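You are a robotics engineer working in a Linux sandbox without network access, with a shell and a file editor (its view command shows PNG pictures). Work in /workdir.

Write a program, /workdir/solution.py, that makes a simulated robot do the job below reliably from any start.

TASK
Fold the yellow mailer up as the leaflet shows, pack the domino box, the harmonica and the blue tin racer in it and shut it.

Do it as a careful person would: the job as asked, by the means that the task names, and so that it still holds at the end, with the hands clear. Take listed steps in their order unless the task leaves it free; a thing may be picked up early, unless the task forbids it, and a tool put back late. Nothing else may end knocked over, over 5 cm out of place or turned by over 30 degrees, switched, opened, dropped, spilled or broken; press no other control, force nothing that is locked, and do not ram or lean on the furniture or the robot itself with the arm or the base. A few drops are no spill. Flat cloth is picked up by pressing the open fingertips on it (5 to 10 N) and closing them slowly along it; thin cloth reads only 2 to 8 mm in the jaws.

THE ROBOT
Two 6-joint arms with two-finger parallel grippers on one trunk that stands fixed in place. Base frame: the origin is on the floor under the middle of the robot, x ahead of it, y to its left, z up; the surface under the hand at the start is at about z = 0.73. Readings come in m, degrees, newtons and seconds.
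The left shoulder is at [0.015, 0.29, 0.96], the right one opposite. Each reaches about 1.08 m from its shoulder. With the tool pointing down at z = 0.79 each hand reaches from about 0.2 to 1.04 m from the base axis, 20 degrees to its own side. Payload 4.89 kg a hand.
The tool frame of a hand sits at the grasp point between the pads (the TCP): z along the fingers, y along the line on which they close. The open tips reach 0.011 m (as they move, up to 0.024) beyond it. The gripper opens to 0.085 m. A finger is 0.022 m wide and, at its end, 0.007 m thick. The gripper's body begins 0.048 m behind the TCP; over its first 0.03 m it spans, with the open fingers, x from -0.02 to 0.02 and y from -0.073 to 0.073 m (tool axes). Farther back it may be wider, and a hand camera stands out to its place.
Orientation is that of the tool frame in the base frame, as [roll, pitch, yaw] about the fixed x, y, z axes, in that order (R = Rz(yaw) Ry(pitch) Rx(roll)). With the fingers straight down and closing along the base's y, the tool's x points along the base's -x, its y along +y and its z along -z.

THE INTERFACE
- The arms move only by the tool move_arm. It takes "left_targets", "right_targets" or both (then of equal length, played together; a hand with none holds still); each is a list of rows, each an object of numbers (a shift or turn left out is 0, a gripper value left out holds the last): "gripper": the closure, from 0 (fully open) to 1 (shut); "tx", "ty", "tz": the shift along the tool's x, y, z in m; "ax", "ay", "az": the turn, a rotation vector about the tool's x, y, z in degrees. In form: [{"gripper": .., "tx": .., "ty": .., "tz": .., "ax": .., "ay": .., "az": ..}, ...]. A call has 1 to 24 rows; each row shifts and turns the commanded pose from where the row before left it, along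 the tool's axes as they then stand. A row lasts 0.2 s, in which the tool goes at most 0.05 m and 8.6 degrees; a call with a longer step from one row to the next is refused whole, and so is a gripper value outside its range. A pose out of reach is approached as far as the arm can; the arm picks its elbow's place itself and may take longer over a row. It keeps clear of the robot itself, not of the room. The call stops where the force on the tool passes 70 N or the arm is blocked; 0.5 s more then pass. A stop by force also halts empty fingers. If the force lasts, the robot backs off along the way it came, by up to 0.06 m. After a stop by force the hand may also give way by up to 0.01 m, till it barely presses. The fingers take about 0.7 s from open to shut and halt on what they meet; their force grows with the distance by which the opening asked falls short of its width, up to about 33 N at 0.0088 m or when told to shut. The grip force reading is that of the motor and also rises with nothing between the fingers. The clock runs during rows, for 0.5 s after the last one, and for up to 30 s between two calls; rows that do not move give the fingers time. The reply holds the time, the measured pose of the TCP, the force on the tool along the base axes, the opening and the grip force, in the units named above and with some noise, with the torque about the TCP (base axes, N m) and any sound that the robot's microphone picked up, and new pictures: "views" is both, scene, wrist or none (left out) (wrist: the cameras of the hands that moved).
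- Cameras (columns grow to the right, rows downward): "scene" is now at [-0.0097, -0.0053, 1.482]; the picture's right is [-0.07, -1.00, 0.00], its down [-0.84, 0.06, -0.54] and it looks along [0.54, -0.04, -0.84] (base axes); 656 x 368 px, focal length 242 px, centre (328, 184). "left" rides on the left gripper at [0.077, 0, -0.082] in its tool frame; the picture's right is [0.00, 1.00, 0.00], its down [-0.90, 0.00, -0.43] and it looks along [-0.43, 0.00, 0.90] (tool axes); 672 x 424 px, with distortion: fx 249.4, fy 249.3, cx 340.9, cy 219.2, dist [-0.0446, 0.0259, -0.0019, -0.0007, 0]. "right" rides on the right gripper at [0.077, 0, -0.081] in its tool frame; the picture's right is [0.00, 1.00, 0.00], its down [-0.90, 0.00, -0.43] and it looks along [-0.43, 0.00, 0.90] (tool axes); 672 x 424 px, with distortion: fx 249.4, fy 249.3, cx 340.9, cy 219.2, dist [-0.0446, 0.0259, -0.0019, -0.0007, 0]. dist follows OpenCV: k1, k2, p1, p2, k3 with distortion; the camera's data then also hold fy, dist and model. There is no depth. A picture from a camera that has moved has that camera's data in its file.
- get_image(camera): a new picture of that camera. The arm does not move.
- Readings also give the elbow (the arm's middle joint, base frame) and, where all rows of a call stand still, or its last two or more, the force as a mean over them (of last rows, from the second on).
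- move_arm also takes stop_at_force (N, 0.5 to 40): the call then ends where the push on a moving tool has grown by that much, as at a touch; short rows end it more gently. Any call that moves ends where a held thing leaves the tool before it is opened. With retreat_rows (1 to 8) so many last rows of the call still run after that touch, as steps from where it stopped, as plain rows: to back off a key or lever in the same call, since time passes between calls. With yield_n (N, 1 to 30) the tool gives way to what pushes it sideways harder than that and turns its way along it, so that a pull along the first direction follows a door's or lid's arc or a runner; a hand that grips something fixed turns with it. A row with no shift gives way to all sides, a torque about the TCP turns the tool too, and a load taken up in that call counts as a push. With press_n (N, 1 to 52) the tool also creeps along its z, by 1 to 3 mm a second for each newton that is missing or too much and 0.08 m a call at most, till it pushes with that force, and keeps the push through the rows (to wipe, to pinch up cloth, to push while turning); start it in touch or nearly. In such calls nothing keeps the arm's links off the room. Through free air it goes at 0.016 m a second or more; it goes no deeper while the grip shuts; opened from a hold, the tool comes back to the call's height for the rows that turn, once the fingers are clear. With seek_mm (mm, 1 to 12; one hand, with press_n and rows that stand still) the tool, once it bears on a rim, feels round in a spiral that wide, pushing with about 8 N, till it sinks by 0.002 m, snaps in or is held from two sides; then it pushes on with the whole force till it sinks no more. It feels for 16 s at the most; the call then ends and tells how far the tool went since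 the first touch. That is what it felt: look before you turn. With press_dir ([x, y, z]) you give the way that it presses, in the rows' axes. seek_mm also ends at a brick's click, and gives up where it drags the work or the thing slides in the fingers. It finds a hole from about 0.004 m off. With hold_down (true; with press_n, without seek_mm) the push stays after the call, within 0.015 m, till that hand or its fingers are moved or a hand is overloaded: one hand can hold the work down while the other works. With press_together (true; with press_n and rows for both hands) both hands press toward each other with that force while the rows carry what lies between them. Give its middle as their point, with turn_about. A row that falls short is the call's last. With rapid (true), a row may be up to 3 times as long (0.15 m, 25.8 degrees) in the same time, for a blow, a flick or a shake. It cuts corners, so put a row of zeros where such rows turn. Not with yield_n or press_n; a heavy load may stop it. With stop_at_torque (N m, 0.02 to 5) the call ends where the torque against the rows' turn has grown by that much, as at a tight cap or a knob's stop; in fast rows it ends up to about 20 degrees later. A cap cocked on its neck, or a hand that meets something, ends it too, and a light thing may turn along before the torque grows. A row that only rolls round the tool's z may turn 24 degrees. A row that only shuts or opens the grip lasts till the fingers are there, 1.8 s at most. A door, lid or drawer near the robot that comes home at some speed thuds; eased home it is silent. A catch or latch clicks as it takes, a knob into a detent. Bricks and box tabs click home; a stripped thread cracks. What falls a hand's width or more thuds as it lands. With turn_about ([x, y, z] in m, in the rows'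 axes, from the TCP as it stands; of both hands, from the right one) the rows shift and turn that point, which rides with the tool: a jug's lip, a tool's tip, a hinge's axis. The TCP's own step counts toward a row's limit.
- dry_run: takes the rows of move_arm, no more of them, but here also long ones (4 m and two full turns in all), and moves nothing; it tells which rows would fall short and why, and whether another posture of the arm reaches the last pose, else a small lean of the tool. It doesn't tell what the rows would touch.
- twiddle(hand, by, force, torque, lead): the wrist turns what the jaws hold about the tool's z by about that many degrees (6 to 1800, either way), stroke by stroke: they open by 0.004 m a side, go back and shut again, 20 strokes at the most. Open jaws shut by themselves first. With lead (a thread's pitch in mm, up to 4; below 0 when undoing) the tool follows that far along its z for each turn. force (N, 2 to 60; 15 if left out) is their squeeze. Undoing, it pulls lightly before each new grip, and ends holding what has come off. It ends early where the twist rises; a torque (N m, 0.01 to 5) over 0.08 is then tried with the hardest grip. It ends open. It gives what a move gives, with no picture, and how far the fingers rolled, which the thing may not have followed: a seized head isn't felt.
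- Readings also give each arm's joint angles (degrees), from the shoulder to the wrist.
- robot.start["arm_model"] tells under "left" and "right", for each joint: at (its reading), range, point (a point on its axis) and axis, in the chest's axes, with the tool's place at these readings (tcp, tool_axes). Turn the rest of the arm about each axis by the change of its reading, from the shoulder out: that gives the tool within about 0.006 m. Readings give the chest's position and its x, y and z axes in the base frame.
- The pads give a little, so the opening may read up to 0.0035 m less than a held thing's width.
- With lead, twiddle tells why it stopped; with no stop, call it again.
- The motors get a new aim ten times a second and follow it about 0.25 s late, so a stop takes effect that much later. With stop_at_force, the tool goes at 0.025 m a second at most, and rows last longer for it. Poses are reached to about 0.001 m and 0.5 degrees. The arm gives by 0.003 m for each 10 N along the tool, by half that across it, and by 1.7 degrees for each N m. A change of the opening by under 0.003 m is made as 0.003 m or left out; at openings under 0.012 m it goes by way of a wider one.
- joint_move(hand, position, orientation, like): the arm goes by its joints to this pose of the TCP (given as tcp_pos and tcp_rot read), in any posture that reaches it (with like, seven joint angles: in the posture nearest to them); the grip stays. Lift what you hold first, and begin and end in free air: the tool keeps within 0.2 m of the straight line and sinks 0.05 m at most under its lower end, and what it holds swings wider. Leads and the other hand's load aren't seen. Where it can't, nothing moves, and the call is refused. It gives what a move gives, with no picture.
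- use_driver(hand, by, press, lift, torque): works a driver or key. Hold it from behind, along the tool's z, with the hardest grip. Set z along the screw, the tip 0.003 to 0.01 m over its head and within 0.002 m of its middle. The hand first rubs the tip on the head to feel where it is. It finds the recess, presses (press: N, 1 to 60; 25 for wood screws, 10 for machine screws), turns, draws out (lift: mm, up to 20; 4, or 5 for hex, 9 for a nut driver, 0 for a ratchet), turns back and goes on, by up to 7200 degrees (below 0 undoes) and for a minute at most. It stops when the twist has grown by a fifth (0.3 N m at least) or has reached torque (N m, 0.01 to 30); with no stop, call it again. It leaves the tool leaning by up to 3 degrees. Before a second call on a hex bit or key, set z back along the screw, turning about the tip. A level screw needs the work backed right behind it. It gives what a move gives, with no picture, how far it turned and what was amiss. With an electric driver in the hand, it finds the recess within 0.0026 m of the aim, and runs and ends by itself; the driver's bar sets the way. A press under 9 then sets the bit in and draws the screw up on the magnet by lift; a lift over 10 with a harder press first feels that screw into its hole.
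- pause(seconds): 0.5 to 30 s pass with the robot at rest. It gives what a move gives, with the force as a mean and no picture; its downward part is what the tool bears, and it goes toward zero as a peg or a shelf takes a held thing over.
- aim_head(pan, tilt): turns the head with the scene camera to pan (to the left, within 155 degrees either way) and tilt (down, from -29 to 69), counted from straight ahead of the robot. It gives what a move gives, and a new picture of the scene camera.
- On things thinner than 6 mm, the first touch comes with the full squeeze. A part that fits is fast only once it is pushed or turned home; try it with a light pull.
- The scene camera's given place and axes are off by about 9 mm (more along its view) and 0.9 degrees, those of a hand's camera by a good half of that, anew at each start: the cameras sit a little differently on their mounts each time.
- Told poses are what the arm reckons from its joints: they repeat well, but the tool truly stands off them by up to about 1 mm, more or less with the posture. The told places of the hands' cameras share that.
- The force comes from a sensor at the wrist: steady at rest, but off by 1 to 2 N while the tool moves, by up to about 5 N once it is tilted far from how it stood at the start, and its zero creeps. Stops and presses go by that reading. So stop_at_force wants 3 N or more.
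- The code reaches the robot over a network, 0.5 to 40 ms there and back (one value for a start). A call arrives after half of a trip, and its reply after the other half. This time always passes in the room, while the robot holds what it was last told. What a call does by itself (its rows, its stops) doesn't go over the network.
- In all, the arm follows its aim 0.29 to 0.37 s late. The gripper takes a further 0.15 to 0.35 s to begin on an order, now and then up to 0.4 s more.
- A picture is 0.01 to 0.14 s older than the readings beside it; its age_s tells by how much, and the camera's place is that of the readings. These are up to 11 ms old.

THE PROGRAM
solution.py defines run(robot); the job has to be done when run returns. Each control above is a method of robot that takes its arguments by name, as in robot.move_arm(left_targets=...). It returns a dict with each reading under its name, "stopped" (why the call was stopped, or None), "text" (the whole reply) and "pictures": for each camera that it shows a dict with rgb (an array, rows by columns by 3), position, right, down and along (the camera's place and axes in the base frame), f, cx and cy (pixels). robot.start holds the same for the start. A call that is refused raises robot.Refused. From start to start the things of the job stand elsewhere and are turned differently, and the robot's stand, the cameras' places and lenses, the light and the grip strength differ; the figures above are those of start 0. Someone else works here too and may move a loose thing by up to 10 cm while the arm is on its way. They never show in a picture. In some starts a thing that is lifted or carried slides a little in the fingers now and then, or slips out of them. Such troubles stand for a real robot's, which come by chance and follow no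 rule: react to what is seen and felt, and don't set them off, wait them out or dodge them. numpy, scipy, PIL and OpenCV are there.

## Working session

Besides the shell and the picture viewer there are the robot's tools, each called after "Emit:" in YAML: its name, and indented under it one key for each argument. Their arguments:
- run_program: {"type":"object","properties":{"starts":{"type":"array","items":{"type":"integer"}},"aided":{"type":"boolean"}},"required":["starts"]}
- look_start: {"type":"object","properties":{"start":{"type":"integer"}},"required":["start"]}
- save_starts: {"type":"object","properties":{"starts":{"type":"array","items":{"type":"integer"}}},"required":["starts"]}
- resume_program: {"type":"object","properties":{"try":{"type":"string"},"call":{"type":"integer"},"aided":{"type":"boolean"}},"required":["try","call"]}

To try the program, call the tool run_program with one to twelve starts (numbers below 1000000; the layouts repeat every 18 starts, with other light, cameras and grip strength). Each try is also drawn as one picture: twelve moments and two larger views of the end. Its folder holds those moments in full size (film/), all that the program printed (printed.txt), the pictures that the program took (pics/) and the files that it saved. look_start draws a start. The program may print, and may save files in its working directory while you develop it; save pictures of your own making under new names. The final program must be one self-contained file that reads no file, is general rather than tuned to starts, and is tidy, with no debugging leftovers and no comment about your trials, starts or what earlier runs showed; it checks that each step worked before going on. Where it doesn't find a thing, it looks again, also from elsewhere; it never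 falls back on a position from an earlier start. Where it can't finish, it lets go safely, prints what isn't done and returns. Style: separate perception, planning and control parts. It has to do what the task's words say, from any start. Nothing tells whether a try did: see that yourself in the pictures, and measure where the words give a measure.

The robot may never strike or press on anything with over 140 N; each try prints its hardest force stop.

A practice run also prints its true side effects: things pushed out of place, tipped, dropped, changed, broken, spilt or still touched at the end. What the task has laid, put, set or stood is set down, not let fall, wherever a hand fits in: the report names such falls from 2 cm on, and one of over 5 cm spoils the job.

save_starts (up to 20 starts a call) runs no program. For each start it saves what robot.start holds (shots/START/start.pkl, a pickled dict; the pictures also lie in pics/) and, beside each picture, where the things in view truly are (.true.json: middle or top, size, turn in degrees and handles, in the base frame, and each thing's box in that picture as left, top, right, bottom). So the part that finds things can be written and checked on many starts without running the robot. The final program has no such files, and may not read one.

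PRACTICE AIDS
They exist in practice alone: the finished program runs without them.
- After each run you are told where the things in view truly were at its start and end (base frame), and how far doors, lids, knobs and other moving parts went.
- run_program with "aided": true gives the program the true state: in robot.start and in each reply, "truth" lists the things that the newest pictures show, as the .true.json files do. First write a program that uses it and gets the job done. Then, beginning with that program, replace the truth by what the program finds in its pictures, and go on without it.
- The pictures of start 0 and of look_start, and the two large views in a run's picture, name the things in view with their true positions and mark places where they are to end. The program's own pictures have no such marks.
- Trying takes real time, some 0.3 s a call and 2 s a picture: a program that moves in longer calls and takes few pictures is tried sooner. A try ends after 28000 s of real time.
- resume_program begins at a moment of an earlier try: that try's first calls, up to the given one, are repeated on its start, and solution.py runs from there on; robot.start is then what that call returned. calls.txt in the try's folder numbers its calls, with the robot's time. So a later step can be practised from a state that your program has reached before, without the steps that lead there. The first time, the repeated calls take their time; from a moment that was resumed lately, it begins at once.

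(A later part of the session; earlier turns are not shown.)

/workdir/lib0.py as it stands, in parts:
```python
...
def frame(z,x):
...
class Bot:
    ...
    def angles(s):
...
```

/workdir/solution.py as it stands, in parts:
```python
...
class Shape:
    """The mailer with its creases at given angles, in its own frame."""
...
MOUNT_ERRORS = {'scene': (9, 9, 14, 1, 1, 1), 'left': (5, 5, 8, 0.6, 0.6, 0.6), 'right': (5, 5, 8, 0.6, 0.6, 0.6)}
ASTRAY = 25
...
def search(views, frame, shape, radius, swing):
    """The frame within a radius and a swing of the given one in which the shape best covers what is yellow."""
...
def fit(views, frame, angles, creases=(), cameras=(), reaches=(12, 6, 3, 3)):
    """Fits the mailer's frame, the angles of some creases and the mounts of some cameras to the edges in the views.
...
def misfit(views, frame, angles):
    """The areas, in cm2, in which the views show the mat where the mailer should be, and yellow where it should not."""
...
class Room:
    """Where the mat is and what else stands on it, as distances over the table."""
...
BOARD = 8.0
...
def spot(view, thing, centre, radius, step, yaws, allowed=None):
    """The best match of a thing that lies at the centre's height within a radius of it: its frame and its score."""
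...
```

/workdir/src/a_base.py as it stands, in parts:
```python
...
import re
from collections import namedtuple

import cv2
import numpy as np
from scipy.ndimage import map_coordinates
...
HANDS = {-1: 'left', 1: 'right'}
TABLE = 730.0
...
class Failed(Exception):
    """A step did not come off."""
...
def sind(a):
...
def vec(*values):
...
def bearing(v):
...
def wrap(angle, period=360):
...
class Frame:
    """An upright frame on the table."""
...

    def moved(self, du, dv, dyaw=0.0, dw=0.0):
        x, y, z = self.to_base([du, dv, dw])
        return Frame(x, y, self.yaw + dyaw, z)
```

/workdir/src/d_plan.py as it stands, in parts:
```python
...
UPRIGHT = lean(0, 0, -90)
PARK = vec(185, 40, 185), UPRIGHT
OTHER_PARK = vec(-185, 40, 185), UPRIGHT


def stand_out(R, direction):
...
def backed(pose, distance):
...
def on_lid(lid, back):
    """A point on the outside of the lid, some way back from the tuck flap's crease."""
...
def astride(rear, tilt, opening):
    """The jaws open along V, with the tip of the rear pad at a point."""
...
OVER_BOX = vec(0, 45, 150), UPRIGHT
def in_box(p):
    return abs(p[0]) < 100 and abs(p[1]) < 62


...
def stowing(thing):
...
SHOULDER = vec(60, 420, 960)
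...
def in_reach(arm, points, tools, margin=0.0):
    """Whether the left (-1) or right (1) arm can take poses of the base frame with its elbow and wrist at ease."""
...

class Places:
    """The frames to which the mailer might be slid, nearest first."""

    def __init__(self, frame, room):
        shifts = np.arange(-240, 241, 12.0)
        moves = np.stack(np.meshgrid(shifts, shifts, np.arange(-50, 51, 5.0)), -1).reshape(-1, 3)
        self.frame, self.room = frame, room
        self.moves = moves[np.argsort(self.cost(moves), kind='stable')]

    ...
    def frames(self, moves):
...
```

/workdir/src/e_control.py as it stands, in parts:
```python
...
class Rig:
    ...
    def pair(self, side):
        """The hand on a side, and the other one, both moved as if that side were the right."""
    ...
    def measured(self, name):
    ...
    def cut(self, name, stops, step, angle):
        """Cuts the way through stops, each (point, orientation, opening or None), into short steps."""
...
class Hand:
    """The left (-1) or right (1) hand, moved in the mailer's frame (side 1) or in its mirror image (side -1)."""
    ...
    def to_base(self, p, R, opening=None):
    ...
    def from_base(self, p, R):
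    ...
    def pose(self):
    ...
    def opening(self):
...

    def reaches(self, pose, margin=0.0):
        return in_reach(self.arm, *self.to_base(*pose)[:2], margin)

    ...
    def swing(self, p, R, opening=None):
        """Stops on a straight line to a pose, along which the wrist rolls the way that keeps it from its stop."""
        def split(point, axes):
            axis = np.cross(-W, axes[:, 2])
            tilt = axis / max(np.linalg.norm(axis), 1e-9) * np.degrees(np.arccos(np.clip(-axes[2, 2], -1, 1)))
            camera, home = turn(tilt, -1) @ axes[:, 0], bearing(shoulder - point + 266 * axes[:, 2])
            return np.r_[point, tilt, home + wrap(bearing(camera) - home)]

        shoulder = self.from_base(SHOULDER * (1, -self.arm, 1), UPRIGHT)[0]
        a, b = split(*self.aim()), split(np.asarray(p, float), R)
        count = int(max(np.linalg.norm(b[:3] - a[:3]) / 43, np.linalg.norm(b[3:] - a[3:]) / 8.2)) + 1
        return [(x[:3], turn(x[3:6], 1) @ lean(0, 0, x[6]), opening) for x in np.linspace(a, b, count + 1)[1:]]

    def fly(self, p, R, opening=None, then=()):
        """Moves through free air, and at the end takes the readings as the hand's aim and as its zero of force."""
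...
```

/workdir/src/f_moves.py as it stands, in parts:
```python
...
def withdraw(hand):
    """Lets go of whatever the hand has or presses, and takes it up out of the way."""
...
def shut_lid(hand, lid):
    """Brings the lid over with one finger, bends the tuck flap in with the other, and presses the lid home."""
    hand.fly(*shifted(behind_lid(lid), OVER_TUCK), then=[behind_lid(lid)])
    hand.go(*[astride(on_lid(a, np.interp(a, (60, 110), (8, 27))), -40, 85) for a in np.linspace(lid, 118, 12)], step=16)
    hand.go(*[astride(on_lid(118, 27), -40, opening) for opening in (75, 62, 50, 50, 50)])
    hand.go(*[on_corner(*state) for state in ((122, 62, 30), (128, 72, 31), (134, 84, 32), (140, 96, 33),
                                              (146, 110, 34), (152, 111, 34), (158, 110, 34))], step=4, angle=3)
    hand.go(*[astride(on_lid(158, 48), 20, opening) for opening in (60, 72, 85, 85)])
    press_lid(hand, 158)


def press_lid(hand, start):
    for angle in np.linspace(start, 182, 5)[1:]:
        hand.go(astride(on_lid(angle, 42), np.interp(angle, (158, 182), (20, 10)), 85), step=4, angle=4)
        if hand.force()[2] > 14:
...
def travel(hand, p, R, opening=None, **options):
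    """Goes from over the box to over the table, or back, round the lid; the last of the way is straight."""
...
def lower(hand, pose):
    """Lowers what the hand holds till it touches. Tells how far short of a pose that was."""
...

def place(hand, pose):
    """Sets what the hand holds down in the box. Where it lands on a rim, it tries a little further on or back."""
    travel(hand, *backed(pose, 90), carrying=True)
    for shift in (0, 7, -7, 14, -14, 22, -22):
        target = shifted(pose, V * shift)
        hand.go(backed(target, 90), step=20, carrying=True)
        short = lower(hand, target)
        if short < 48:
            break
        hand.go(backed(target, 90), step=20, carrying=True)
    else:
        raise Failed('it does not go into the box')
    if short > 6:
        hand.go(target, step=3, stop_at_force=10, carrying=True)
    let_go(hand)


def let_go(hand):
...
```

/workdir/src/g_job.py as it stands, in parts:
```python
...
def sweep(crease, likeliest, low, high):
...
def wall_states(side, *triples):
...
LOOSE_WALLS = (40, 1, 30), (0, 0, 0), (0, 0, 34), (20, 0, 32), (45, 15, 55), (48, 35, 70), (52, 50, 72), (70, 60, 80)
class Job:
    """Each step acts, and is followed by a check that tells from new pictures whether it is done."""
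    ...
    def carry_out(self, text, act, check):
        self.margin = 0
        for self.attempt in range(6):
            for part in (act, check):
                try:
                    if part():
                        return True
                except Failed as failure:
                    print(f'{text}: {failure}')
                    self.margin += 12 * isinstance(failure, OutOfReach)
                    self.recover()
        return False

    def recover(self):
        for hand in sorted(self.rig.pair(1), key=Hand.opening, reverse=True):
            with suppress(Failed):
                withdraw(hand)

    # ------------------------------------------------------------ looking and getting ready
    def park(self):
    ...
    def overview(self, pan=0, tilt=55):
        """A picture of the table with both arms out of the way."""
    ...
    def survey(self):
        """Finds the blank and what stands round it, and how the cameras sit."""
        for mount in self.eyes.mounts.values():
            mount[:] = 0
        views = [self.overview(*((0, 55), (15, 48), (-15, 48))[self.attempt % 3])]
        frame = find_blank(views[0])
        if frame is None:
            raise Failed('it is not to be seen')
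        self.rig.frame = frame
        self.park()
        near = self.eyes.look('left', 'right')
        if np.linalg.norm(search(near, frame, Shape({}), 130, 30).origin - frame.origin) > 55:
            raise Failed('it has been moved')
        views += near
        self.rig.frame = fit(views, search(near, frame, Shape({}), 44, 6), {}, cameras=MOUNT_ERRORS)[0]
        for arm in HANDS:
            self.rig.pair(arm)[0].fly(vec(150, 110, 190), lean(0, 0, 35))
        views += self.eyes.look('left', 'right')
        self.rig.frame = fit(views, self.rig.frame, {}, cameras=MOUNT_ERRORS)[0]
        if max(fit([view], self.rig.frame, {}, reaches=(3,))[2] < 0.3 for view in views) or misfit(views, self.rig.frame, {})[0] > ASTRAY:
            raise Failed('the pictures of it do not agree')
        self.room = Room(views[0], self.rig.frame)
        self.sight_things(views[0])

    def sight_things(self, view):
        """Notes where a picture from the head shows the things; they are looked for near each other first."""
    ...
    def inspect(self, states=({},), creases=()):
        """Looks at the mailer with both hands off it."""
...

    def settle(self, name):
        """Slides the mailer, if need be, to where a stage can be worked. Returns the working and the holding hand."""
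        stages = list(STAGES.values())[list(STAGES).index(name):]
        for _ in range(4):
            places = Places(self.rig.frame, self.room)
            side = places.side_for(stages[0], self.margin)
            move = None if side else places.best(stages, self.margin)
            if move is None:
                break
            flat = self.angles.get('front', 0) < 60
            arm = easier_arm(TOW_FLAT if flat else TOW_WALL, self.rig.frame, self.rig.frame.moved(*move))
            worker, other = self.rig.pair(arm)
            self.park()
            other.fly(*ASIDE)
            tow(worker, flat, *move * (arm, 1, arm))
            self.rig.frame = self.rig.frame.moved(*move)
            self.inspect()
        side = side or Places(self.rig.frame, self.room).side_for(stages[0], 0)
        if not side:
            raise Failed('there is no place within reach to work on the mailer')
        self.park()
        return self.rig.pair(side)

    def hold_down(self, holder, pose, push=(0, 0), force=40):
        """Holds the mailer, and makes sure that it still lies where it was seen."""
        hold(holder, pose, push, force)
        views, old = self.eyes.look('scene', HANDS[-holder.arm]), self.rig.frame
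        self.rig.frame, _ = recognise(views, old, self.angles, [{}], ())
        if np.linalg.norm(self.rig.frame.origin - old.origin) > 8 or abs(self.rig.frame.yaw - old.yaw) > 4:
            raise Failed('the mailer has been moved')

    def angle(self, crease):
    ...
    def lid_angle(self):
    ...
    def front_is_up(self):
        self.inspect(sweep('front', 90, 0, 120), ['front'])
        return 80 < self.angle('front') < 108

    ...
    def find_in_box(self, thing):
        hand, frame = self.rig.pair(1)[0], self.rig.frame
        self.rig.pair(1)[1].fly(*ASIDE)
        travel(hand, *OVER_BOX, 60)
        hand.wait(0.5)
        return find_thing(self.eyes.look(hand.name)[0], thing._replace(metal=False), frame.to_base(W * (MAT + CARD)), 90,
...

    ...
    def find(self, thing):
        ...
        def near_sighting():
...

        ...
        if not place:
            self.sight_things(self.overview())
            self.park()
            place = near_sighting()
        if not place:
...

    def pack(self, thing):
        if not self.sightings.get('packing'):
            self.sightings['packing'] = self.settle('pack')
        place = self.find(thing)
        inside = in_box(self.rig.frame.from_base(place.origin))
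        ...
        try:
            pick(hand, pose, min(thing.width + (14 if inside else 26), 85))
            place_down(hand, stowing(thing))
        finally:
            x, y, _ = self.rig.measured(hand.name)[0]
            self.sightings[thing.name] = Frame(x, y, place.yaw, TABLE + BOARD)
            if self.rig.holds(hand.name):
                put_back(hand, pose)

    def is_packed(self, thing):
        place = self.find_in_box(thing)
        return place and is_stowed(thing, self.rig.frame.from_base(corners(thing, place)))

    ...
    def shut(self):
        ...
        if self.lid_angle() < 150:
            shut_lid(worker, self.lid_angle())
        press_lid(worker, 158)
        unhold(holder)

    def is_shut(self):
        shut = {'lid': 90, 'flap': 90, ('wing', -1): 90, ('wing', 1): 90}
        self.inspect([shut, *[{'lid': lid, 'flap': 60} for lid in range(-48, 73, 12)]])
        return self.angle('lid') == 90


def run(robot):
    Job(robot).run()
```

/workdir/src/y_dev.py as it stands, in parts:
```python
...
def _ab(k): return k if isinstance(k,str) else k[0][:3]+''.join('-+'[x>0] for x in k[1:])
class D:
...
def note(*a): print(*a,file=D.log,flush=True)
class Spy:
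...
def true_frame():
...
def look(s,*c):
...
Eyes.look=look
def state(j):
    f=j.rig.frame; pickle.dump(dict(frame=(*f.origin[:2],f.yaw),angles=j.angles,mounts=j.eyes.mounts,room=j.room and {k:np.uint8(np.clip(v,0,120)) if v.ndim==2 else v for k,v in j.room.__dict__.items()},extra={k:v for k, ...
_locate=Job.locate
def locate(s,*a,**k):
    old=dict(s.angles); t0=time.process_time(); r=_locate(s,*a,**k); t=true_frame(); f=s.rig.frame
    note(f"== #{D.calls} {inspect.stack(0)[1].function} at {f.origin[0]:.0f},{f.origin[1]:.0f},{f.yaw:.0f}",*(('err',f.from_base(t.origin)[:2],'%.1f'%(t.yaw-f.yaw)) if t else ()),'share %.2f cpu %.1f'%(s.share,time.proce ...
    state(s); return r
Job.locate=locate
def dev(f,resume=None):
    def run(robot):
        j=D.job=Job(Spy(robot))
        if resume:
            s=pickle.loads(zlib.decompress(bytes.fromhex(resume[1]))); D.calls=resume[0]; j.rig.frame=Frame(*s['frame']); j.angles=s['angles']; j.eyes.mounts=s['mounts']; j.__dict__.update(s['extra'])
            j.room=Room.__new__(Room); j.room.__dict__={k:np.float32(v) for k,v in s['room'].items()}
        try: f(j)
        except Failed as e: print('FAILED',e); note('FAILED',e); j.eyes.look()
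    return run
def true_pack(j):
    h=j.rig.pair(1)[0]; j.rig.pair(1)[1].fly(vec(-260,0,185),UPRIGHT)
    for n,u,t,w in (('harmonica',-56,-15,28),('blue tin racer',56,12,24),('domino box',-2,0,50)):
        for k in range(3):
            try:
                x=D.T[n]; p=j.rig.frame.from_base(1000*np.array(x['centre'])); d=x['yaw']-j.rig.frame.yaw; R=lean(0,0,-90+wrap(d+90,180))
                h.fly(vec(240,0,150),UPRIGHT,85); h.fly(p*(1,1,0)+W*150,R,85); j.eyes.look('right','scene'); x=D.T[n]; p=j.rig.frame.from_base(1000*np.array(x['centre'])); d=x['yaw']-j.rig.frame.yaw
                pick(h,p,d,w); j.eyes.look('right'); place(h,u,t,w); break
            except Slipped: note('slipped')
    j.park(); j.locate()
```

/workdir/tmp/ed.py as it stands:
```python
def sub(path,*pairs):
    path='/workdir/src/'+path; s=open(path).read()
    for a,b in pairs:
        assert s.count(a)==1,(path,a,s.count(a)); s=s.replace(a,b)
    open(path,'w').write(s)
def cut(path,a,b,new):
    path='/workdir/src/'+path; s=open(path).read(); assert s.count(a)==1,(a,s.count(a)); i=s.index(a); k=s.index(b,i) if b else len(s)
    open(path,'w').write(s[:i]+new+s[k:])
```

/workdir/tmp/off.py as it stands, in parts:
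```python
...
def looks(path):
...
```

```bash
cd /workdir/tmp && python3 - <<'E'
from ed import *
sub('a_base.py',("from collections import namedtuple\n","from collections import namedtuple\nfrom contextlib import suppress\nfrom functools import partial\n"),
('''    def moved(self''','''    def gap(self, other):
        """How far apart two frames put a point 10 cm from the origin, at the most."""
        return np.linalg.norm(self.origin - other.origin) + 100 * abs(sind(self.yaw - other.yaw))

    def moved(self'''))
sub('d_plan.py',("""OTHER_PARK = vec(-185, 40, 185), UPRIGHT
""","""OTHER_PARK = vec(-185, 40, 185), UPRIGHT
ASIDE = vec(-260, 10, 185), UPRIGHT
"""),
("    return abs(p[0]) < 100 and abs(p[1]) < 62","    return (abs(p[..., :2]) < (100, 62)).all(-1)"),
("""class Places:""",'''def easier_arm(pose, *frames):
    """The arm that takes a pose, mirrored to its own side, with more to spare in all frames."""
    def ease(arm):
        p, R = pose[0] * (arm, 1, 1), pose[1] * vec(arm, 1, 1)[:, None]
        return sum(in_reach(arm, frame.to_base(p), frame.axes @ R, margin) for frame in frames for margin in (0, 20, 40, 60))

    return max(HANDS, key=ease)


class Places:'''))
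sub('e_control.py',("""        shoulder = self.from_base(SHOULDER * (1, -self.arm, 1), UPRIGHT)[0]
""",""),("bearing(shoulder - point","bearing(self.shoulder() - point"),
("    def reaches(self","""    def shoulder(self):
        return self.from_base(SHOULDER * (1, -self.arm, 1), UPRIGHT)[0]

    def reaches(self"""))
sub('f_moves.py',("def place(hand, pose):","def stow(hand, pose):"),("""    travel(hand, *backed(pose, 90), carrying=True)
    for shift""","""    for shift"""),
("""    press_lid(hand, 158)


def press_lid(hand, start):
    for angle in np.linspace(start, 182, 5)[1:]:
""","""

def press_lid(hand):
    for angle in (164, 170, 176, 182):
"""),(", bends the tuck flap in with the other, and presses the lid home."," and bends the tuck flap in with the other."))
sub('g_job.py',("""            for part in (act, check):
                try:
                    if part():
                        return True
                except Failed as failure:
                    print(f'{text}: {failure}')
                    self.margin += 12 * isinstance(failure, OutOfReach)
                    self.recover()
        return False

    def recover(self):
        for hand in sorted(self.rig.pair(1), key=Hand.opening, reverse=True):
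            with suppress(Failed):
                withdraw(hand)
""","""            self.guarded(text, act)
            if self.guarded(text, check):
                return True
        return False

    def guarded(self, text, action):
        \"\"\"Runs an action. If it fails, both hands let go and back off.\"\"\"
        try:
            return action()
        except Failed as failure:
            print(f'{text}: {failure}')
            self.margin += 12 * isinstance(failure, OutOfReach)
            for hand in sorted(self.rig.pair(1), key=Hand.opening, reverse=True):
                with suppress(Failed):
                    withdraw(hand)
"""),
("""        near = self.eyes.look('left', 'right')
        if np.linalg.norm(search(near, frame, Shape({}), 130, 30).origin - frame.origin) > 55:
            raise Failed('it has been moved')
        views += near
        self.rig.frame = fit(views, search(near, frame, Shape({}), 44, 6), {}, cameras=MOUNT_ERRORS)[0]
""","""        views += self.eyes.look('left', 'right')
        self.rig.frame = fit(views, search(views[1:], frame, Shape({}), 44, 6), {}, cameras=MOUNT_ERRORS)[0]
"""),
("""        if max(fit([view], self.rig.frame, {}, reaches=(3,))[2] < 0.3 for view in views) or misfit(views, self.rig.frame, {})[0] > ASTRAY:
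            raise Failed('the pictures of it do not agree')
""","""        self.park()
        first, last = (recognise(scene, self.rig.frame, {}, [{}], ())[0] for scene in (views[:1], self.eyes.look('scene')))
        if first.gap(last) > 6 or misfit(views, self.rig.frame, {})[0] > ASTRAY:
            raise Failed('the pictures of it do not agree')
"""),
("""            raise Failed('there is no place within reach to work on the mailer')
        self.park()
""","""            raise Failed('there is no place within reach to work on the mailer')
"""),
("""        views, old = self.eyes.look('scene', HANDS[-holder.arm]), self.rig.frame
        self.rig.frame, _ = recognise(views, old, self.angles, [{}], ())
        if np.linalg.norm(self.rig.frame.origin - old.origin) > 8 or abs(self.rig.frame.yaw - old.yaw) > 4:
            raise Failed('the mailer has been moved')
""","""        if self.glance(HANDS[-holder.arm]) > 10:
            raise Failed('the mailer has been moved')
"""),
("""    def settle(self""",'''    def glance(self, camera):
        """Looks at the mailer from the head and from an idle hand. Tells how far it has moved."""
        old = self.rig.frame
        self.rig.frame, _ = recognise(self.eyes.look('scene', camera), old, self.angles, [{}], ())
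        return old.gap(self.rig.frame)

    def settle(self'''),
("return 80 < self.angle('front') < 108","return self.angle('front') > 80"),
("""        if not self.sightings.get('packing'):
            self.sightings['packing'] = self.settle('pack')
""","""        self.settle('pack')[1].fly(*ASIDE)
"""),
("""        self.rig.pair(1)[1].fly(*ASIDE)
        travel(hand, *OVER_BOX, 60)""","""        travel(hand, *OVER_BOX, 60)"""),
("""            self.sight_things(self.overview())
            self.park()
""","""            self.sight_things(self.overview())
            self.rig.pair(1)[1].fly(*ASIDE)
"""),
("""            place_down(hand, stowing(thing))
        finally:
            x, y, _ = self.rig.measured(hand.name)[0]
            self.sightings[thing.name] = Frame(x, y, place.yaw, TABLE + BOARD)
            if self.rig.holds(hand.name):
                put_back(hand, pose)
""","""            self.carry(hand, thing, pose)
        finally:
            x, y, _ = self.rig.measured(hand.name)[0]
            self.sightings[thing.name] = Frame(x, y, place.yaw, TABLE + BOARD)

    def carry(self, hand, thing, origin):
        \"\"\"Takes a thing that a hand holds into the box, or else back to where it came from.\"\"\"
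        origin = hand.to_base(*origin)[:2]
        try:
            travel(hand, *backed(stowing(thing), 90), carrying=True)
            self.glance(HANDS[-hand.arm])
            stow(hand, stowing(thing))
        except Failed:
            if hand.opening() > 12:
                travel(hand, *backed(hand.from_base(*origin), 90), carrying=True)
                lower(hand, hand.from_base(*origin))
                let_go(hand)
            raise
"""),
("""        place = self.find_in_box(thing)
        return place and""","""        last = self.sightings.get(thing.name)
        place = last and np.linalg.norm(last.origin - self.rig.frame.origin) < 200 and self.find_in_box(thing)
        return place and"""),
("""            shut_lid(worker, self.lid_angle())
        press_lid(worker, 158)""","""            shut_lid(worker, self.lid_angle())
        else:
            worker.fly(*astride(on_lid(158, 48) + W * 50, 20, 85))
        press_lid(worker)"""),
("""range(-48, 73, 12)]])
        return self.angle('lid') == 90""","""range(-48, 85, 12)]], ['lid'])
        return self.lid_angle() > 175"""))
cut('y_dev.py','def state(j):',None,'''def state(j):
    f=j.rig.frame; pickle.dump(dict(frame=(*f.origin[:2],f.yaw),angles=j.angles,mounts=j.eyes.mounts,room=j.room and {k:np.uint8(np.clip(v,0,120)) if v.ndim==2 else v for k,v in j.room.__dict__.items()},sight={k:(*v.origin[:2],v.yaw,v.origin[2]) for k,v in j.sightings.items()}),open(f'state{D.calls:03d}.pkl','wb'))
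_recognise=recognise
def recognise(views,frame,angles,states,creases):
    t0=time.process_time(); f,a=_recognise(views,frame,angles,states,creases); t=true_frame(); m=misfit(views,f,a); st=[x.function for x in inspect.stack(0)[1:4]]
    note(f"{'==' if st[0]=='inspect' else '=-'} #{D.calls} {st[1]} at {f.origin[0]:.0f},{f.origin[1]:.0f},{f.yaw:.0f} moved {f.gap(frame):.1f}",*(('err',f.from_base(t.origin)[:2],'%.1f'%(t.yaw-f.yaw)) if t else ()),'bare %.0f cpu %.1f'%(m[0],time.process_time()-t0),' '.join(f"{_ab(k)}={v:.0f}/{D.ang.get(k,np.nan):.0f}" for k,v in a.items() if st[0]=='inspect' and (angles.get(k)!=v or abs(v-D.ang.get(k,v))>8)))
    return f,a
_find=find_thing
def find_thing(view,thing,centre,radius,allowed=None):
    P=_find(view,thing,centre,radius,allowed); x=D.T.get({'racer':'blue tin racer'}.get(thing.name,thing.name))
    note(f'=- #{D.calls} see {thing.name[:5]} {view.camera} r{radius}',*(('none',) if P is None else (D.job.rig.frame.from_base(P.origin),'%.0f s%.2f'%(wrap(P.yaw-D.job.rig.frame.yaw,180),spot(view,thing,P.origin,1,1,[P.yaw])[1]),*(('err',Frame(*1000*np.array(x['centre'][:2]),x['yaw']).from_base(P.origin)[:2]) if x else ()))))
    return P
_guarded=Job.guarded
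def guarded(s,text,action):
    def a():
        try: return action()
        except Failed as e: note(f'FAILED #{D.calls}',text,e); raise
    return _guarded(s,text,a)
Job.guarded=guarded
_carry=Job.carry_out
def carry_out(s,text,*a):
    D.step+=1
    if not D.first<=D.step<=D.last: return True
    state(s); note(f'== step {D.step} {text} #{D.calls}'); return _carry(s,text,*a)
Job.carry_out=carry_out
def dev(first=0,last=99,resume=None,then=None):
    def run(robot):
        j=D.job=Job(Spy(robot)); D.step,D.first,D.last=-1,first,last
        if resume:
            s=pickle.loads(zlib.decompress(bytes.fromhex(resume[1]))); D.calls=resume[0]; j.rig.frame=Frame(*s['frame']); j.angles=s['angles']; j.eyes.mounts=s['mounts']; j.sightings={k:Frame(*v) for k,v in s.get('sight',{}).items()}
            j.room=Room.__new__(Room); j.room.__dict__={k:np.float32(v) for k,v in s['room'].items()}
        j.run()
        if then: then(j)
    return run
''')
cut('g_job.py','\n\ndef run(robot):',None,'')
open('../src/z_run.py','w').write('''

def run(robot):
    Job(robot).run()
''')
E
cd ..; cat > res.sh <<'E'
#!/bin/bash
# usage: res.sh RUN CALL FIRST LAST   (stdin: optional def f(j))
cd /workdir; H=$(python3 - <<P
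import pickle,zlib
print(zlib.compress(open('runs/$1/state%03d.pkl'%int('$2'),'rb').read(),9).hex())
P
)
{ echo f=None; cat; echo; echo "run=dev($3,$4,($2,'$H'),f)"; } | ./mk.sh
E
echo "run=dev()" | ./mk.sh; cat > tmp/t11.py <<'E'
from off import *
import solution as S
for r in ('6','1','17'):
  for f in sorted(glob.glob(f'runs/040_start{r}/look*.pkl')):
    d,vs=looks(f)
    if len(vs)<3 or d['tag'][0]!='locate': continue
    F=Frame(*d['frame']); ta=d['true_angles']; st=d['tag'][1]; a={k:(v if abs(v)>8 else 0) for k,v in ta.items()}; out=''
    def costs(states): 
        c=np.array([misfit(vs,F,{**a,**s}).sum() for s in states]); return (c-c.min()).round(0)
    F=fit(vs,F,a)[0]
    if st=='front': out=costs(sweep('front',90,0,120))
    if st=='ears': out=[costs([{('ear', side, -1): front, ('ear', side, 1): back} for front in (90, 25, -35) for back in (90, 25, -40)]) for side in (1,-1)]
    if st=='wall': out=[costs(wall_states(side,(90,90,90),*LOOSE_WALLS)) for side in (-1,1)]
    if st=='back': out=costs([{'back': back, 'lid': lid} for back in (88, 71) for lid in (-42, -20, 0)])
    print(r,f[-7:-4],st,misfit(vs,F,a).round(0),'shift10',misfit(vs,F.moved(10,0),a)[0].round(),misfit(vs,F.moved(0,10),a)[0].round(),*(out if isinstance(out,list) else [out]))
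E
python3 tmp/t11.py | sed 's/\. / /g; s/  */ /g'
```

```text
6 017 locate [ 2 193.] shift10 65.0 53.0 
6 042 locate [ 0 195.] shift10 59.0 62.0 
6 072 locate [ 3 176.] shift10 69.0 63.0 
6 091 locate [ 1 169.] shift10 60.0 68.0 
6 108 locate [ 0 167.] shift10 49.0 53.0 
6 125 locate [ 0 171.] shift10 51.0 43.0 
6 144 locate [ 17 420.] shift10 69.0 38.0 
6 170 locate [ 0 171.] shift10 43.0 23.0 
6 188 locate [ 4 376.] shift10 27.0 8.0 
6 213 locate [ 0 167.] shift10 46.0 6.0 
6 258 locate [ 0 143.] shift10 46.0 6.0 
1 017 locate [ 0 274.] shift10 49.0 52.0 
1 041 locate [ 0 270.] shift10 47.0 61.0 
1 069 locate [ 0 193.] shift10 56.0 67.0 
1 088 locate [ 0 194.] shift10 52.0 63.0 
1 100 locate [ 0 303.] shift10 48.0 62.0 
1 117 locate [ 0 304.] shift10 45.0 51.0 
1 129 locate [ 1 244.] shift10 51.0 54.0 
1 147 locate [ 0 246.] shift10 43.0 40.0 
1 166 locate [ 17 487.] shift10 73.0 41.0 
1 190 locate [ 0 201.] shift10 39.0 22.0 
1 208 locate [ 3 400.] shift10 25.0 7.0 
1 234 locate [ 2 201.] shift10 55.0 7.0 
1 295 locate [ 0 171.] shift10 55.0 3.0 
17 017 locate [ 0 423.] shift10 34.0 46.0 
17 041 locate [ 0 410.] shift10 33.0 55.0 
17 053 locate [ 0 301.] shift10 47.0 57.0 
17 082 locate [ 0 271.] shift10 60.0 60.0 
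17 100 locate [ 0 277.] shift10 54.0 60.0 
```

```bash
cd /workdir; sed -i "s/st=d\['tag'\]\[1\]/st=d['tag'][2]/; s/,'shift10'.*\[0\].round(),\*/,*/" tmp/t11.py; python3 tmp/t11.py | sed 's/\. / /g; s/  */ /g' | grep -v 'whole\|swing\|settle'
```

```text
6 042 front [ 0 195.] [ 0 759 750 722 678 608 491 303 79 51 92 112.]
6 091 back [ 1 169.] [ 0 56 526 307 66 69.]
6 108 ears [ 0 167.] [ 0 26 49 0 26 49 32 58 80.] [83 96 42 82 95 41 41 54 0.]
6 125 ears [ 0 171.] [ 0 31 53 0 31 53 33 64 86.] [ 0 30 44 0 30 44 47 76 91.]
6 144 wall [ 17 420.] [289 0 147 148 102 163 179 189 253.] [273 48 0 3 18 130 135 139 283.]
6 170 wall [ 0 171.] [ 0 281 404 408 395 173 149 126 43.] [392 203 0 10 81 290 304 314 376.]
6 188 wall [ 4 376.] [ 0 240 245 242 240 257 254 249 93.] [227 0 151 148 108 109 128 138 195.]
6 213 wall [ 0 167.] [ 0 284 404 409 397 172 150 127 43.] [ 0 244 402 393 363 166 139 117 37.]
6 258 true_pack [ 0 143.] 
1 041 front [ 0 270.] [ 0 784 786 764 727 656 500 295 74 39 78 98.]
1 088 back [ 0 194.] [ 0 73 564 345 85 66.]
1 117 ears [ 0 304.] [ 0 25 38 0 25 38 36 61 74.] [87 93 35 86 93 34 52 58 0.]
1 147 ears [ 0 246.] [ 0 32 48 0 32 48 36 68 84.] [ 0 32 46 0 32 46 36 67 81.]
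1 166 wall [ 17 487.] [289 0 141 142 96 158 177 188 247.] [311 60 0 3 25 147 151 156 319.]
1 190 wall [ 0 201.] [ 0 274 388 391 379 163 145 122 45.] [409 212 0 15 85 298 313 323 381.]
1 208 wall [ 3 400.] [ 0 260 266 261 259 316 311 310 280.] [257 0 157 154 107 136 152 161 221.]
1 234 wall [ 2 201.] [ 0 275 391 396 381 165 143 123 44.] [ 0 266 407 403 379 181 158 136 52.]
1 295 true_pack [ 0 171.] 
17 041 front [ 0 410.] [ 0 738 731 707 662 607 498 320 92 36 79 97.]
17 100 back [ 0 277.] [ 0 112 628 312 79 93.]
```

```bash
cd /workdir; grep push_ear runs/040_start6/log.txt | cut -c1-150 | head -6
```

```text
#95 push_ear   196 r [ 139.6 -119.5   12.3] e [-0.4  0.5 -0.7] 0.1 F [2. 2. 0.] w0   
#96 push_ear   201 r [ 67.4 -33.7  13.7] e [0.6 0.4 0.7] 0.2 F [ 0.  1. -0.] w0   ear+-=155 front=86
#98 push_ear   209 r [200.9  -0.3  70.6] e [ 0.9 -0.3  0.6] 0.3 F [-1. -0. -1.] w0   ear+-=92
#99 push_ear   212 r [140.5 120.2  14.6] e [0.5 0.2 1.6] 0.2 F [-1. -1. -1.] w0   
#100 push_ear   216 r [67.4 32.8 12.5] e [ 0.2 -0.4 -0.5] 0.0 F [-0. -1.  1.] w0   ear++=152 back=84
#102 push_ear   224 r [199.5  -0.4  68.8] e [-0.5 -0.4 -1.2] 0.0 F [-0.  1. -0.] w0   ear++=90
```

Emit:
run_program:
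  starts: [6,17,14]
  aided: true

```text
start 6: the program ran to its end; ended at 640 s after 314 calls; force stops 1, the hardest at 75 N; side effects: none; picture: runs/043_start6/film.png
truly, at the start (base frame, m): yellow mailer middle [0.455, 0.099, 0.731], turned -93.0 degrees; domino box middle [0.377, -0.25, 0.748], turned -103.0 degrees; yellow mailer inside top [0.459, 0.099, 0.733], turned -93.0 degrees; harmonica middle [0.541, -0.297, 0.748], turned -102.0 degrees; blue tin racer middle [0.464, -0.275, 0.748], turned -112.0 degrees; yellow mailer back wall middle [0.549, 0.094, 0.731], turned to -0.0 degrees (shut 90.0, open 0.0); yellow mailer lid middle [0.641, 0.09, 0.731], turned to -0.0 degrees (shut 90.0, open 0.0); yellow mailer left back ear middle [0.554, 0.222, 0.731], turned to 0.0 degrees (shut 90.0, open 0.0); yellow mailer left lid wing middle [0.648, 0.206, 0.731], turned to 0.0 degrees (shut 90.0, open 0.0); yellow mailer tuck flap middle [0.73, 0.085, 0.731], turned to -0.0 degrees (shut 90.0, open 0.0); yellow mailer right lid wing middle [0.636, -0.027, 0.731], turned to 0.0 degrees (shut 90.0, open 0.0); yellow mailer right back ear middle [0.541, -0.033, 0.731], turned to 0.0 degrees (shut 90.0, open 0.0); yellow mailer left outer wall middle [0.462, 0.235, 0.731], turned to 0.0 degrees (shut 90.0, open 0.0); yellow mailer left wall top middle [0.464, 0.271, 0.731], turned to 0.0 degrees (shut 90.0, open 0.0); yellow mailer right outer wall middle [0.448, -0.037, 0.731], turned to 0.0 degrees (shut 90.0, open 0.0); yellow mailer left inner wall middle [0.465, 0.306, 0.731], turned to 0.0 degrees (shut 90.0, open 0.0)
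truly, at the end (base frame, m): yellow mailer middle [0.454, 0.095, 0.731], turned -93.0 degrees; domino box middle [0.377, -0.25, 0.748], turned -103.0 degrees; yellow mailer inside top [0.458, 0.095, 0.733], turned -93.0 degrees; harmonica middle [0.541, -0.297, 0.748], turned -102.0 degrees; blue tin racer middle [0.464, -0.275, 0.748], turned -112.0 degrees; yellow mailer left lid wing middle [0.578, 0.205, 0.83], turned to -0.4 degrees (shut 90.0, open 0.0); yellow mailer right lid wing middle [0.567, -0.027, 0.83], turned to -1.1 degrees (shut 90.0, open 0.0); yellow mailer left back ear middle [0.497, 0.193, 0.765], turned to 89.9 degrees (shut 90.0, open 0.0); yellow mailer right back ear middle [0.486, -0.007, 0.765], turned to 90.0 degrees (shut 90.0, open 0.0); yellow mailer left wall top middle [0.463, 0.26, 0.748], turned to 109.4 degrees (shut 90.0, open 0.0); yellow mailer left inner wall middle [0.461, 0.227, 0.743], turned to 72.6 degrees (shut 90.0, open 0.0); yellow mailer right front ear middle [0.408, -0.002, 0.768], turned to 91.1 degrees (shut 90.0, open 0.0); yellow mailer left front ear middle [0.418, 0.197, 0.768], turned to 89.4 degrees (shut 90.0, open 0.0); yellow mailer left outer wall middle [0.461, 0.23, 0.738], turned to 12.1 degrees (shut 90.0, open 0.0); yellow mailer right wall top middle [0.445, -0.077, 0.732], turned to 0.2 degrees (shut 90.0, open 0.0); yellow mailer right inner wall middle [0.443, -0.112, 0.732], turned to 0.0 degrees (shut 90.0, open 0.0)
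truly, parts that move: yellow mailer back wall turns from 90 (shut) to 0 (open) degrees: -0 at the start, -0.1 to 159.7 on the way, 84 at the end; yellow mailer lid turns from 90 (shut) to 0 (open) degrees: -0 at the start, -82.3 to 6.6 on the way, -49.6 at the end; yellow mailer left back ear turns from 90 (shut) to 0 (open) degrees: 0 at the start, -73.9 to 152.9 on the way, 89.9 at the end; yellow mailer left lid wing turns from 90 (shut) to 0 (open) degrees: 0 at the start, -0.4 to 0.5 on the way, -0.4 at the end; yellow mailer tuck flap turns from 90 (shut) to 0 (open) degrees: -0 at the start, -32.3 to 90.7 on the way, 4.5 at the end; yellow mailer right lid wing turns from 90 (shut) to 0 (open) degrees: 0 at the start, -3.3 to 0.6 on the way, -1.1 at the end; yellow mailer right back ear turns from 90 (shut) to 0 (open) degrees: 0 at the start, -73.9 to 154 on the way, 90 at the end; yellow mailer left outer wall turns from 90 (shut) to 0 (open) degrees: 0 at the start, 0 to 90.4 on the way, 12.1 at the end
the left side wall: the left hand was stopped: stopped in row 12 (left hand): the force on the tool passed its limit at 75 N (the readings are from after the stop); the commanded pose is now the measured one
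the left side wall: the mailer does not look as it should
the left side wall: the mailer does not look as it should
Not done: the left side wall, the right side wall, packing the harmonica, packing the racer, packing the domino box, the right wing, the left wing, the tuck flap, shutting the lid

start 17: the program ran to its end; ended at 604 s after 301 calls; force stops 2, the hardest at 76 N; side effects: none; picture: runs/043_start17/film.png
truly, at the start (base frame, m): yellow mailer middle [0.417, 0.101, 0.731], turned -89.0 degrees; domino box middle [0.452, -0.212, 0.748], turned -88.0 degrees; yellow mailer inside top [0.421, 0.101, 0.733], turned -89.0 degrees; harmonica middle [0.622, -0.214, 0.748], turned -87.0 degrees; blue tin racer middle [0.542, -0.213, 0.748], turned -97.0 degrees; posting board middle [0.522, -0.213, 0.734], turned -91.0 degrees; yellow mailer back wall middle [0.511, 0.102, 0.731], turned to -0.0 degrees (shut 90.0, open 0.0); yellow mailer lid middle [0.603, 0.104, 0.731], turned to -0.0 degrees (shut 90.0, open 0.0); yellow mailer left lid wing middle [0.602, 0.22, 0.731], turned to 0.0 degrees (shut 90.0, open 0.0); yellow mailer left back ear middle [0.507, 0.23, 0.731], turned to 0.0 degrees (shut 90.0, open 0.0); yellow mailer right lid wing middle [0.606, -0.012, 0.731], turned to 0.0 degrees (shut 90.0, open 0.0); yellow mailer right back ear middle [0.511, -0.025, 0.731], turned to 0.0 degrees (shut 90.0, open 0.0); yellow mailer tuck flap middle [0.692, 0.105, 0.731], turned to -0.0 degrees (shut 90.0, open 0.0); yellow mailer right inner wall middle [0.42, -0.106, 0.731], turned to 0.0 degrees (shut 90.0, open 0.0); yellow mailer left outer wall middle [0.415, 0.237, 0.731], turned to 0.0 degrees (shut 90.0,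 open 0.0); yellow mailer right outer wall middle [0.419, -0.035, 0.731], turned to 0.0 degrees (shut 90.0, open 0.0)
truly, at the end (base frame, m): yellow mailer middle [0.415, 0.125, 0.731], turned -95.0 degrees; domino box middle [0.452, -0.212, 0.748], turned -88.0 degrees; yellow mailer inside top [0.419, 0.125, 0.733], turned -95.0 degrees; harmonica middle [0.622, -0.214, 0.748], turned -87.0 degrees; blue tin racer middle [0.542, -0.213, 0.748], turned -97.0 degrees; yellow mailer right lid wing middle [0.531, -0.001, 0.828], turned to -1.2 degrees (shut 90.0, open 0.0); yellow mailer left lid wing middle [0.55, 0.231, 0.828], turned to 0.3 degrees (shut 90.0, open 0.0); yellow mailer right back ear middle [0.447, 0.022, 0.768], turned to 90.1 degrees (shut 90.0, open 0.0); yellow mailer left back ear middle [0.464, 0.219, 0.768], turned to 94.8 degrees (shut 90.0, open 0.0); yellow mailer right front ear middle [0.365, 0.029, 0.768], turned to 90.6 degrees (shut 90.0, open 0.0); yellow mailer left wall top middle [0.428, 0.289, 0.746], turned to 138.2 degrees (shut 90.0, open 0.0); yellow mailer right wall top middle [0.4, -0.046, 0.732], turned to 0.1 degrees (shut 90.0, open 0.0); yellow mailer right outer wall middle [0.403, -0.01, 0.732], turned to 0.1 degrees (shut 90.0, open 0.0); yellow mailer right inner wall middle [0.397, -0.081, 0.732], turned to 0.1 degrees (shut 90.0, open 0.0); yellow mailer left inner wall middle [0.425, 0.255, 0.741], turned to 42.5 degrees (shut 90.0, open 0.0); yellow mailer left outer wall middle [0.426, 0.26, 0.738], turned to 11.3 degrees (shut 90.0, open 0.0)
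truly, parts that move: yellow mailer back wall turns from 90 (shut) to 0 (open) degrees: -0 at the start, -0.1 to 159.6 on the way, 77.8 at the end; yellow mailer lid turns from 90 (shut) to 0 (open) degrees: -0 at the start, -82.8 to 6.1 on the way, -44.9 at the end; yellow mailer left lid wing turns from 90 (shut) to 0 (open) degrees: 0 at the start, 0 to 0.4 on the way, 0.3 at the end; yellow mailer left back ear turns from 90 (shut) to 0 (open) degrees: 0 at the start, -73.3 to 153.8 on the way, 94.8 at the end; yellow mailer right lid wing turns from 90 (shut) to 0 (open) degrees: 0 at the start, -3.3 to 0.5 on the way, -1.2 at the end; yellow mailer right back ear turns from 90 (shut) to 0 (open) degrees: 0 at the start, -73.3 to 154.4 on the way, 90.1 at the end; yellow mailer tuck flap turns from 90 (shut) to 0 (open) degrees: -0 at the start, -31.8 to 90.2 on the way, 4.4 at the end; yellow mailer right inner wall turns from 90 (shut) to 0 (open) degrees: 0 at the start, 0 to 0.3 on the way, 0.1 at the end
the left side wall: the left hand was stopped: stopped in row 12 (left hand): the force on the tool passed its limit at 76 N (the readings are from after the stop); the commanded pose is now the measured one
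the left side wall: the left hand was stopped: stopped in row 5 (left hand): the force on the tool passed its limit at 70 N (the readings are from after the stop); the commanded pose is now the measured one
the left side wall: the mailer has been moved
the left side wall: the mailer does not look as it should
the left side wall: the mailer does not look as it should
the left side wall: the mailer does not look as it should
Not done: the left side wall, the right side wall, packing the harmonica, packing the racer, packing the domino box, the right wing, the left wing, the tuck flap, shutting the lid

start 14: the program ran to its end; ended at 890 s after 507 calls; force stops 1, the hardest at 70 N; side effects: none; picture: runs/043_start14/film.png
truly, at the start (base frame, m): yellow mailer middle [0.44, 0.213, 0.731], turned -91.0 degrees; domino box middle [0.547, -0.209, 0.748], turned -55.0 degrees; yellow mailer inside top [0.444, 0.213, 0.733], turned -91.0 degrees; harmonica middle [0.692, -0.12, 0.748], turned -54.0 degrees; blue tin racer middle [0.624, -0.162, 0.748], turned -64.0 degrees; posting board middle [0.607, -0.173, 0.734], turned -58.0 degrees; yellow mailer right inner wall middle [0.438, 0.005, 0.731], turned to 0.0 degrees (shut 90.0, open 0.0); yellow mailer left lid wing middle [0.628, 0.327, 0.731], turned to 0.0 degrees (shut 90.0, open 0.0); yellow mailer lid middle [0.626, 0.211, 0.731], turned to -0.0 degrees (shut 90.0, open 0.0); yellow mailer tuck flap middle [0.715, 0.21, 0.731], turned to -0.0 degrees (shut 90.0, open 0.0); yellow mailer left back ear middle [0.534, 0.339, 0.731], turned to 0.0 degrees (shut 90.0, open 0.0); yellow mailer back wall middle [0.534, 0.212, 0.731], turned to -0.0 degrees (shut 90.0, open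 0.0); yellow mailer right wall top middle [0.438, 0.041, 0.731], turned to 0.0 degrees (shut 90.0, open 0.0); mailer leaflet middle [0.902, 0.213, 0.863], turned -85.0 degrees; yellow mailer right back ear middle [0.531, 0.084, 0.731], turned to 0.0 degrees (shut 90.0, open 0.0); yellow mailer right lid wing middle [0.626, 0.094, 0.731], turned to 0.0 degrees (shut 90.0, open 0.0)
truly, at the end (base frame, m): yellow mailer right wall top middle [0.445, 0.123, 0.797], turned to 85.9 degrees (shut 90.0, open 0.0); yellow mailer left wall top middle [0.461, 0.322, 0.797], turned to 87.3 degrees (shut 90.0, open 0.0); yellow mailer right lid wing middle [0.446, 0.13, 0.771], turned to 89.1 degrees (shut 90.0, open 0.0); yellow mailer left lid wing middle [0.461, 0.314, 0.771], turned to 89.1 degrees (shut 90.0, open 0.0); yellow mailer right outer wall middle [0.445, 0.119, 0.764], turned to 89.6 degrees (shut 90.0, open 0.0); yellow mailer left outer wall middle [0.461, 0.326, 0.764], turned to 89.6 degrees (shut 90.0, open 0.0); yellow mailer right inner wall middle [0.445, 0.126, 0.765], turned to 93.4 degrees (shut 90.0, open 0.0); yellow mailer left inner wall middle [0.46, 0.319, 0.765], turned to 92.1 degrees (shut 90.0, open 0.0); yellow mailer right front ear middle [0.411, 0.125, 0.763], turned to 89.5 degrees (shut 90.0, open 0.0); yellow mailer lid middle [0.453, 0.222, 0.795], turned to 90.7 degrees (shut 90.0, open 0.0); yellow mailer back wall middle [0.514, 0.218, 0.764], turned to 90.9 degrees (shut 90.0, open 0.0); yellow mailer tuck flap middle [0.394, 0.227, 0.764], turned to 89.0 degrees (shut 90.0, open 0.0); yellow mailer front wall middle [0.391, 0.227, 0.764], turned to 89.5 degrees (shut 90.0, open 0.0); posting board middle [0.607, -0.173, 0.734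], turned -58.0 degrees; mailer leaflet middle [0.902, 0.213, 0.863], turned -85.0 degrees
truly, parts that move: yellow mailer right inner wall turns from 90 (shut) to 0 (open) degrees: 0 at the start, 0 to 136.7 on the way, 93.4 at the end; yellow mailer left lid wing turns from 90 (shut) to 0 (open) degrees: 0 at the start, 0 to 146.6 on the way, 89.1 at the end; yellow mailer lid turns from 90 (shut) to 0 (open) degrees: -0 at the start, -82.5 to 90.7 on the way, 90.7 at the end; yellow mailer tuck flap turns from 90 (shut) to 0 (open) degrees: -0 at the start, -31.4 to 104.2 on the way, 89 at the end; yellow mailer left back ear turns from 90 (shut) to 0 (open) degrees: 0 at the start, -73.9 to 153 on the way, 89.6 at the end; yellow mailer back wall turns from 90 (shut) to 0 (open) degrees: -0 at the start, -0.1 to 159.7 on the way, 90.9 at the end; yellow mailer right wall top turns from 90 (shut) to 0 (open) degrees: 0 at the start, -3.1 to 88.8 on the way, 85.9 at the end; yellow mailer right back ear turns from 90 (shut) to 0 (open) degrees: 0 at the start, -73.9 to 152 on the way, 89.6 at the end
the right side wall: the right hand was stopped: stopped in row 3 (left hand): the force on the tool passed its limit at 70 N (the readings are from after the stop); the commanded pose is now the measured one
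the right wing: the holding hand did not find the card where it should be
the right wing: the holding hand did not find the card where it should be
the right wing: the holding hand did not find the card where it should be
The mailer is folded, packed and shut.
```

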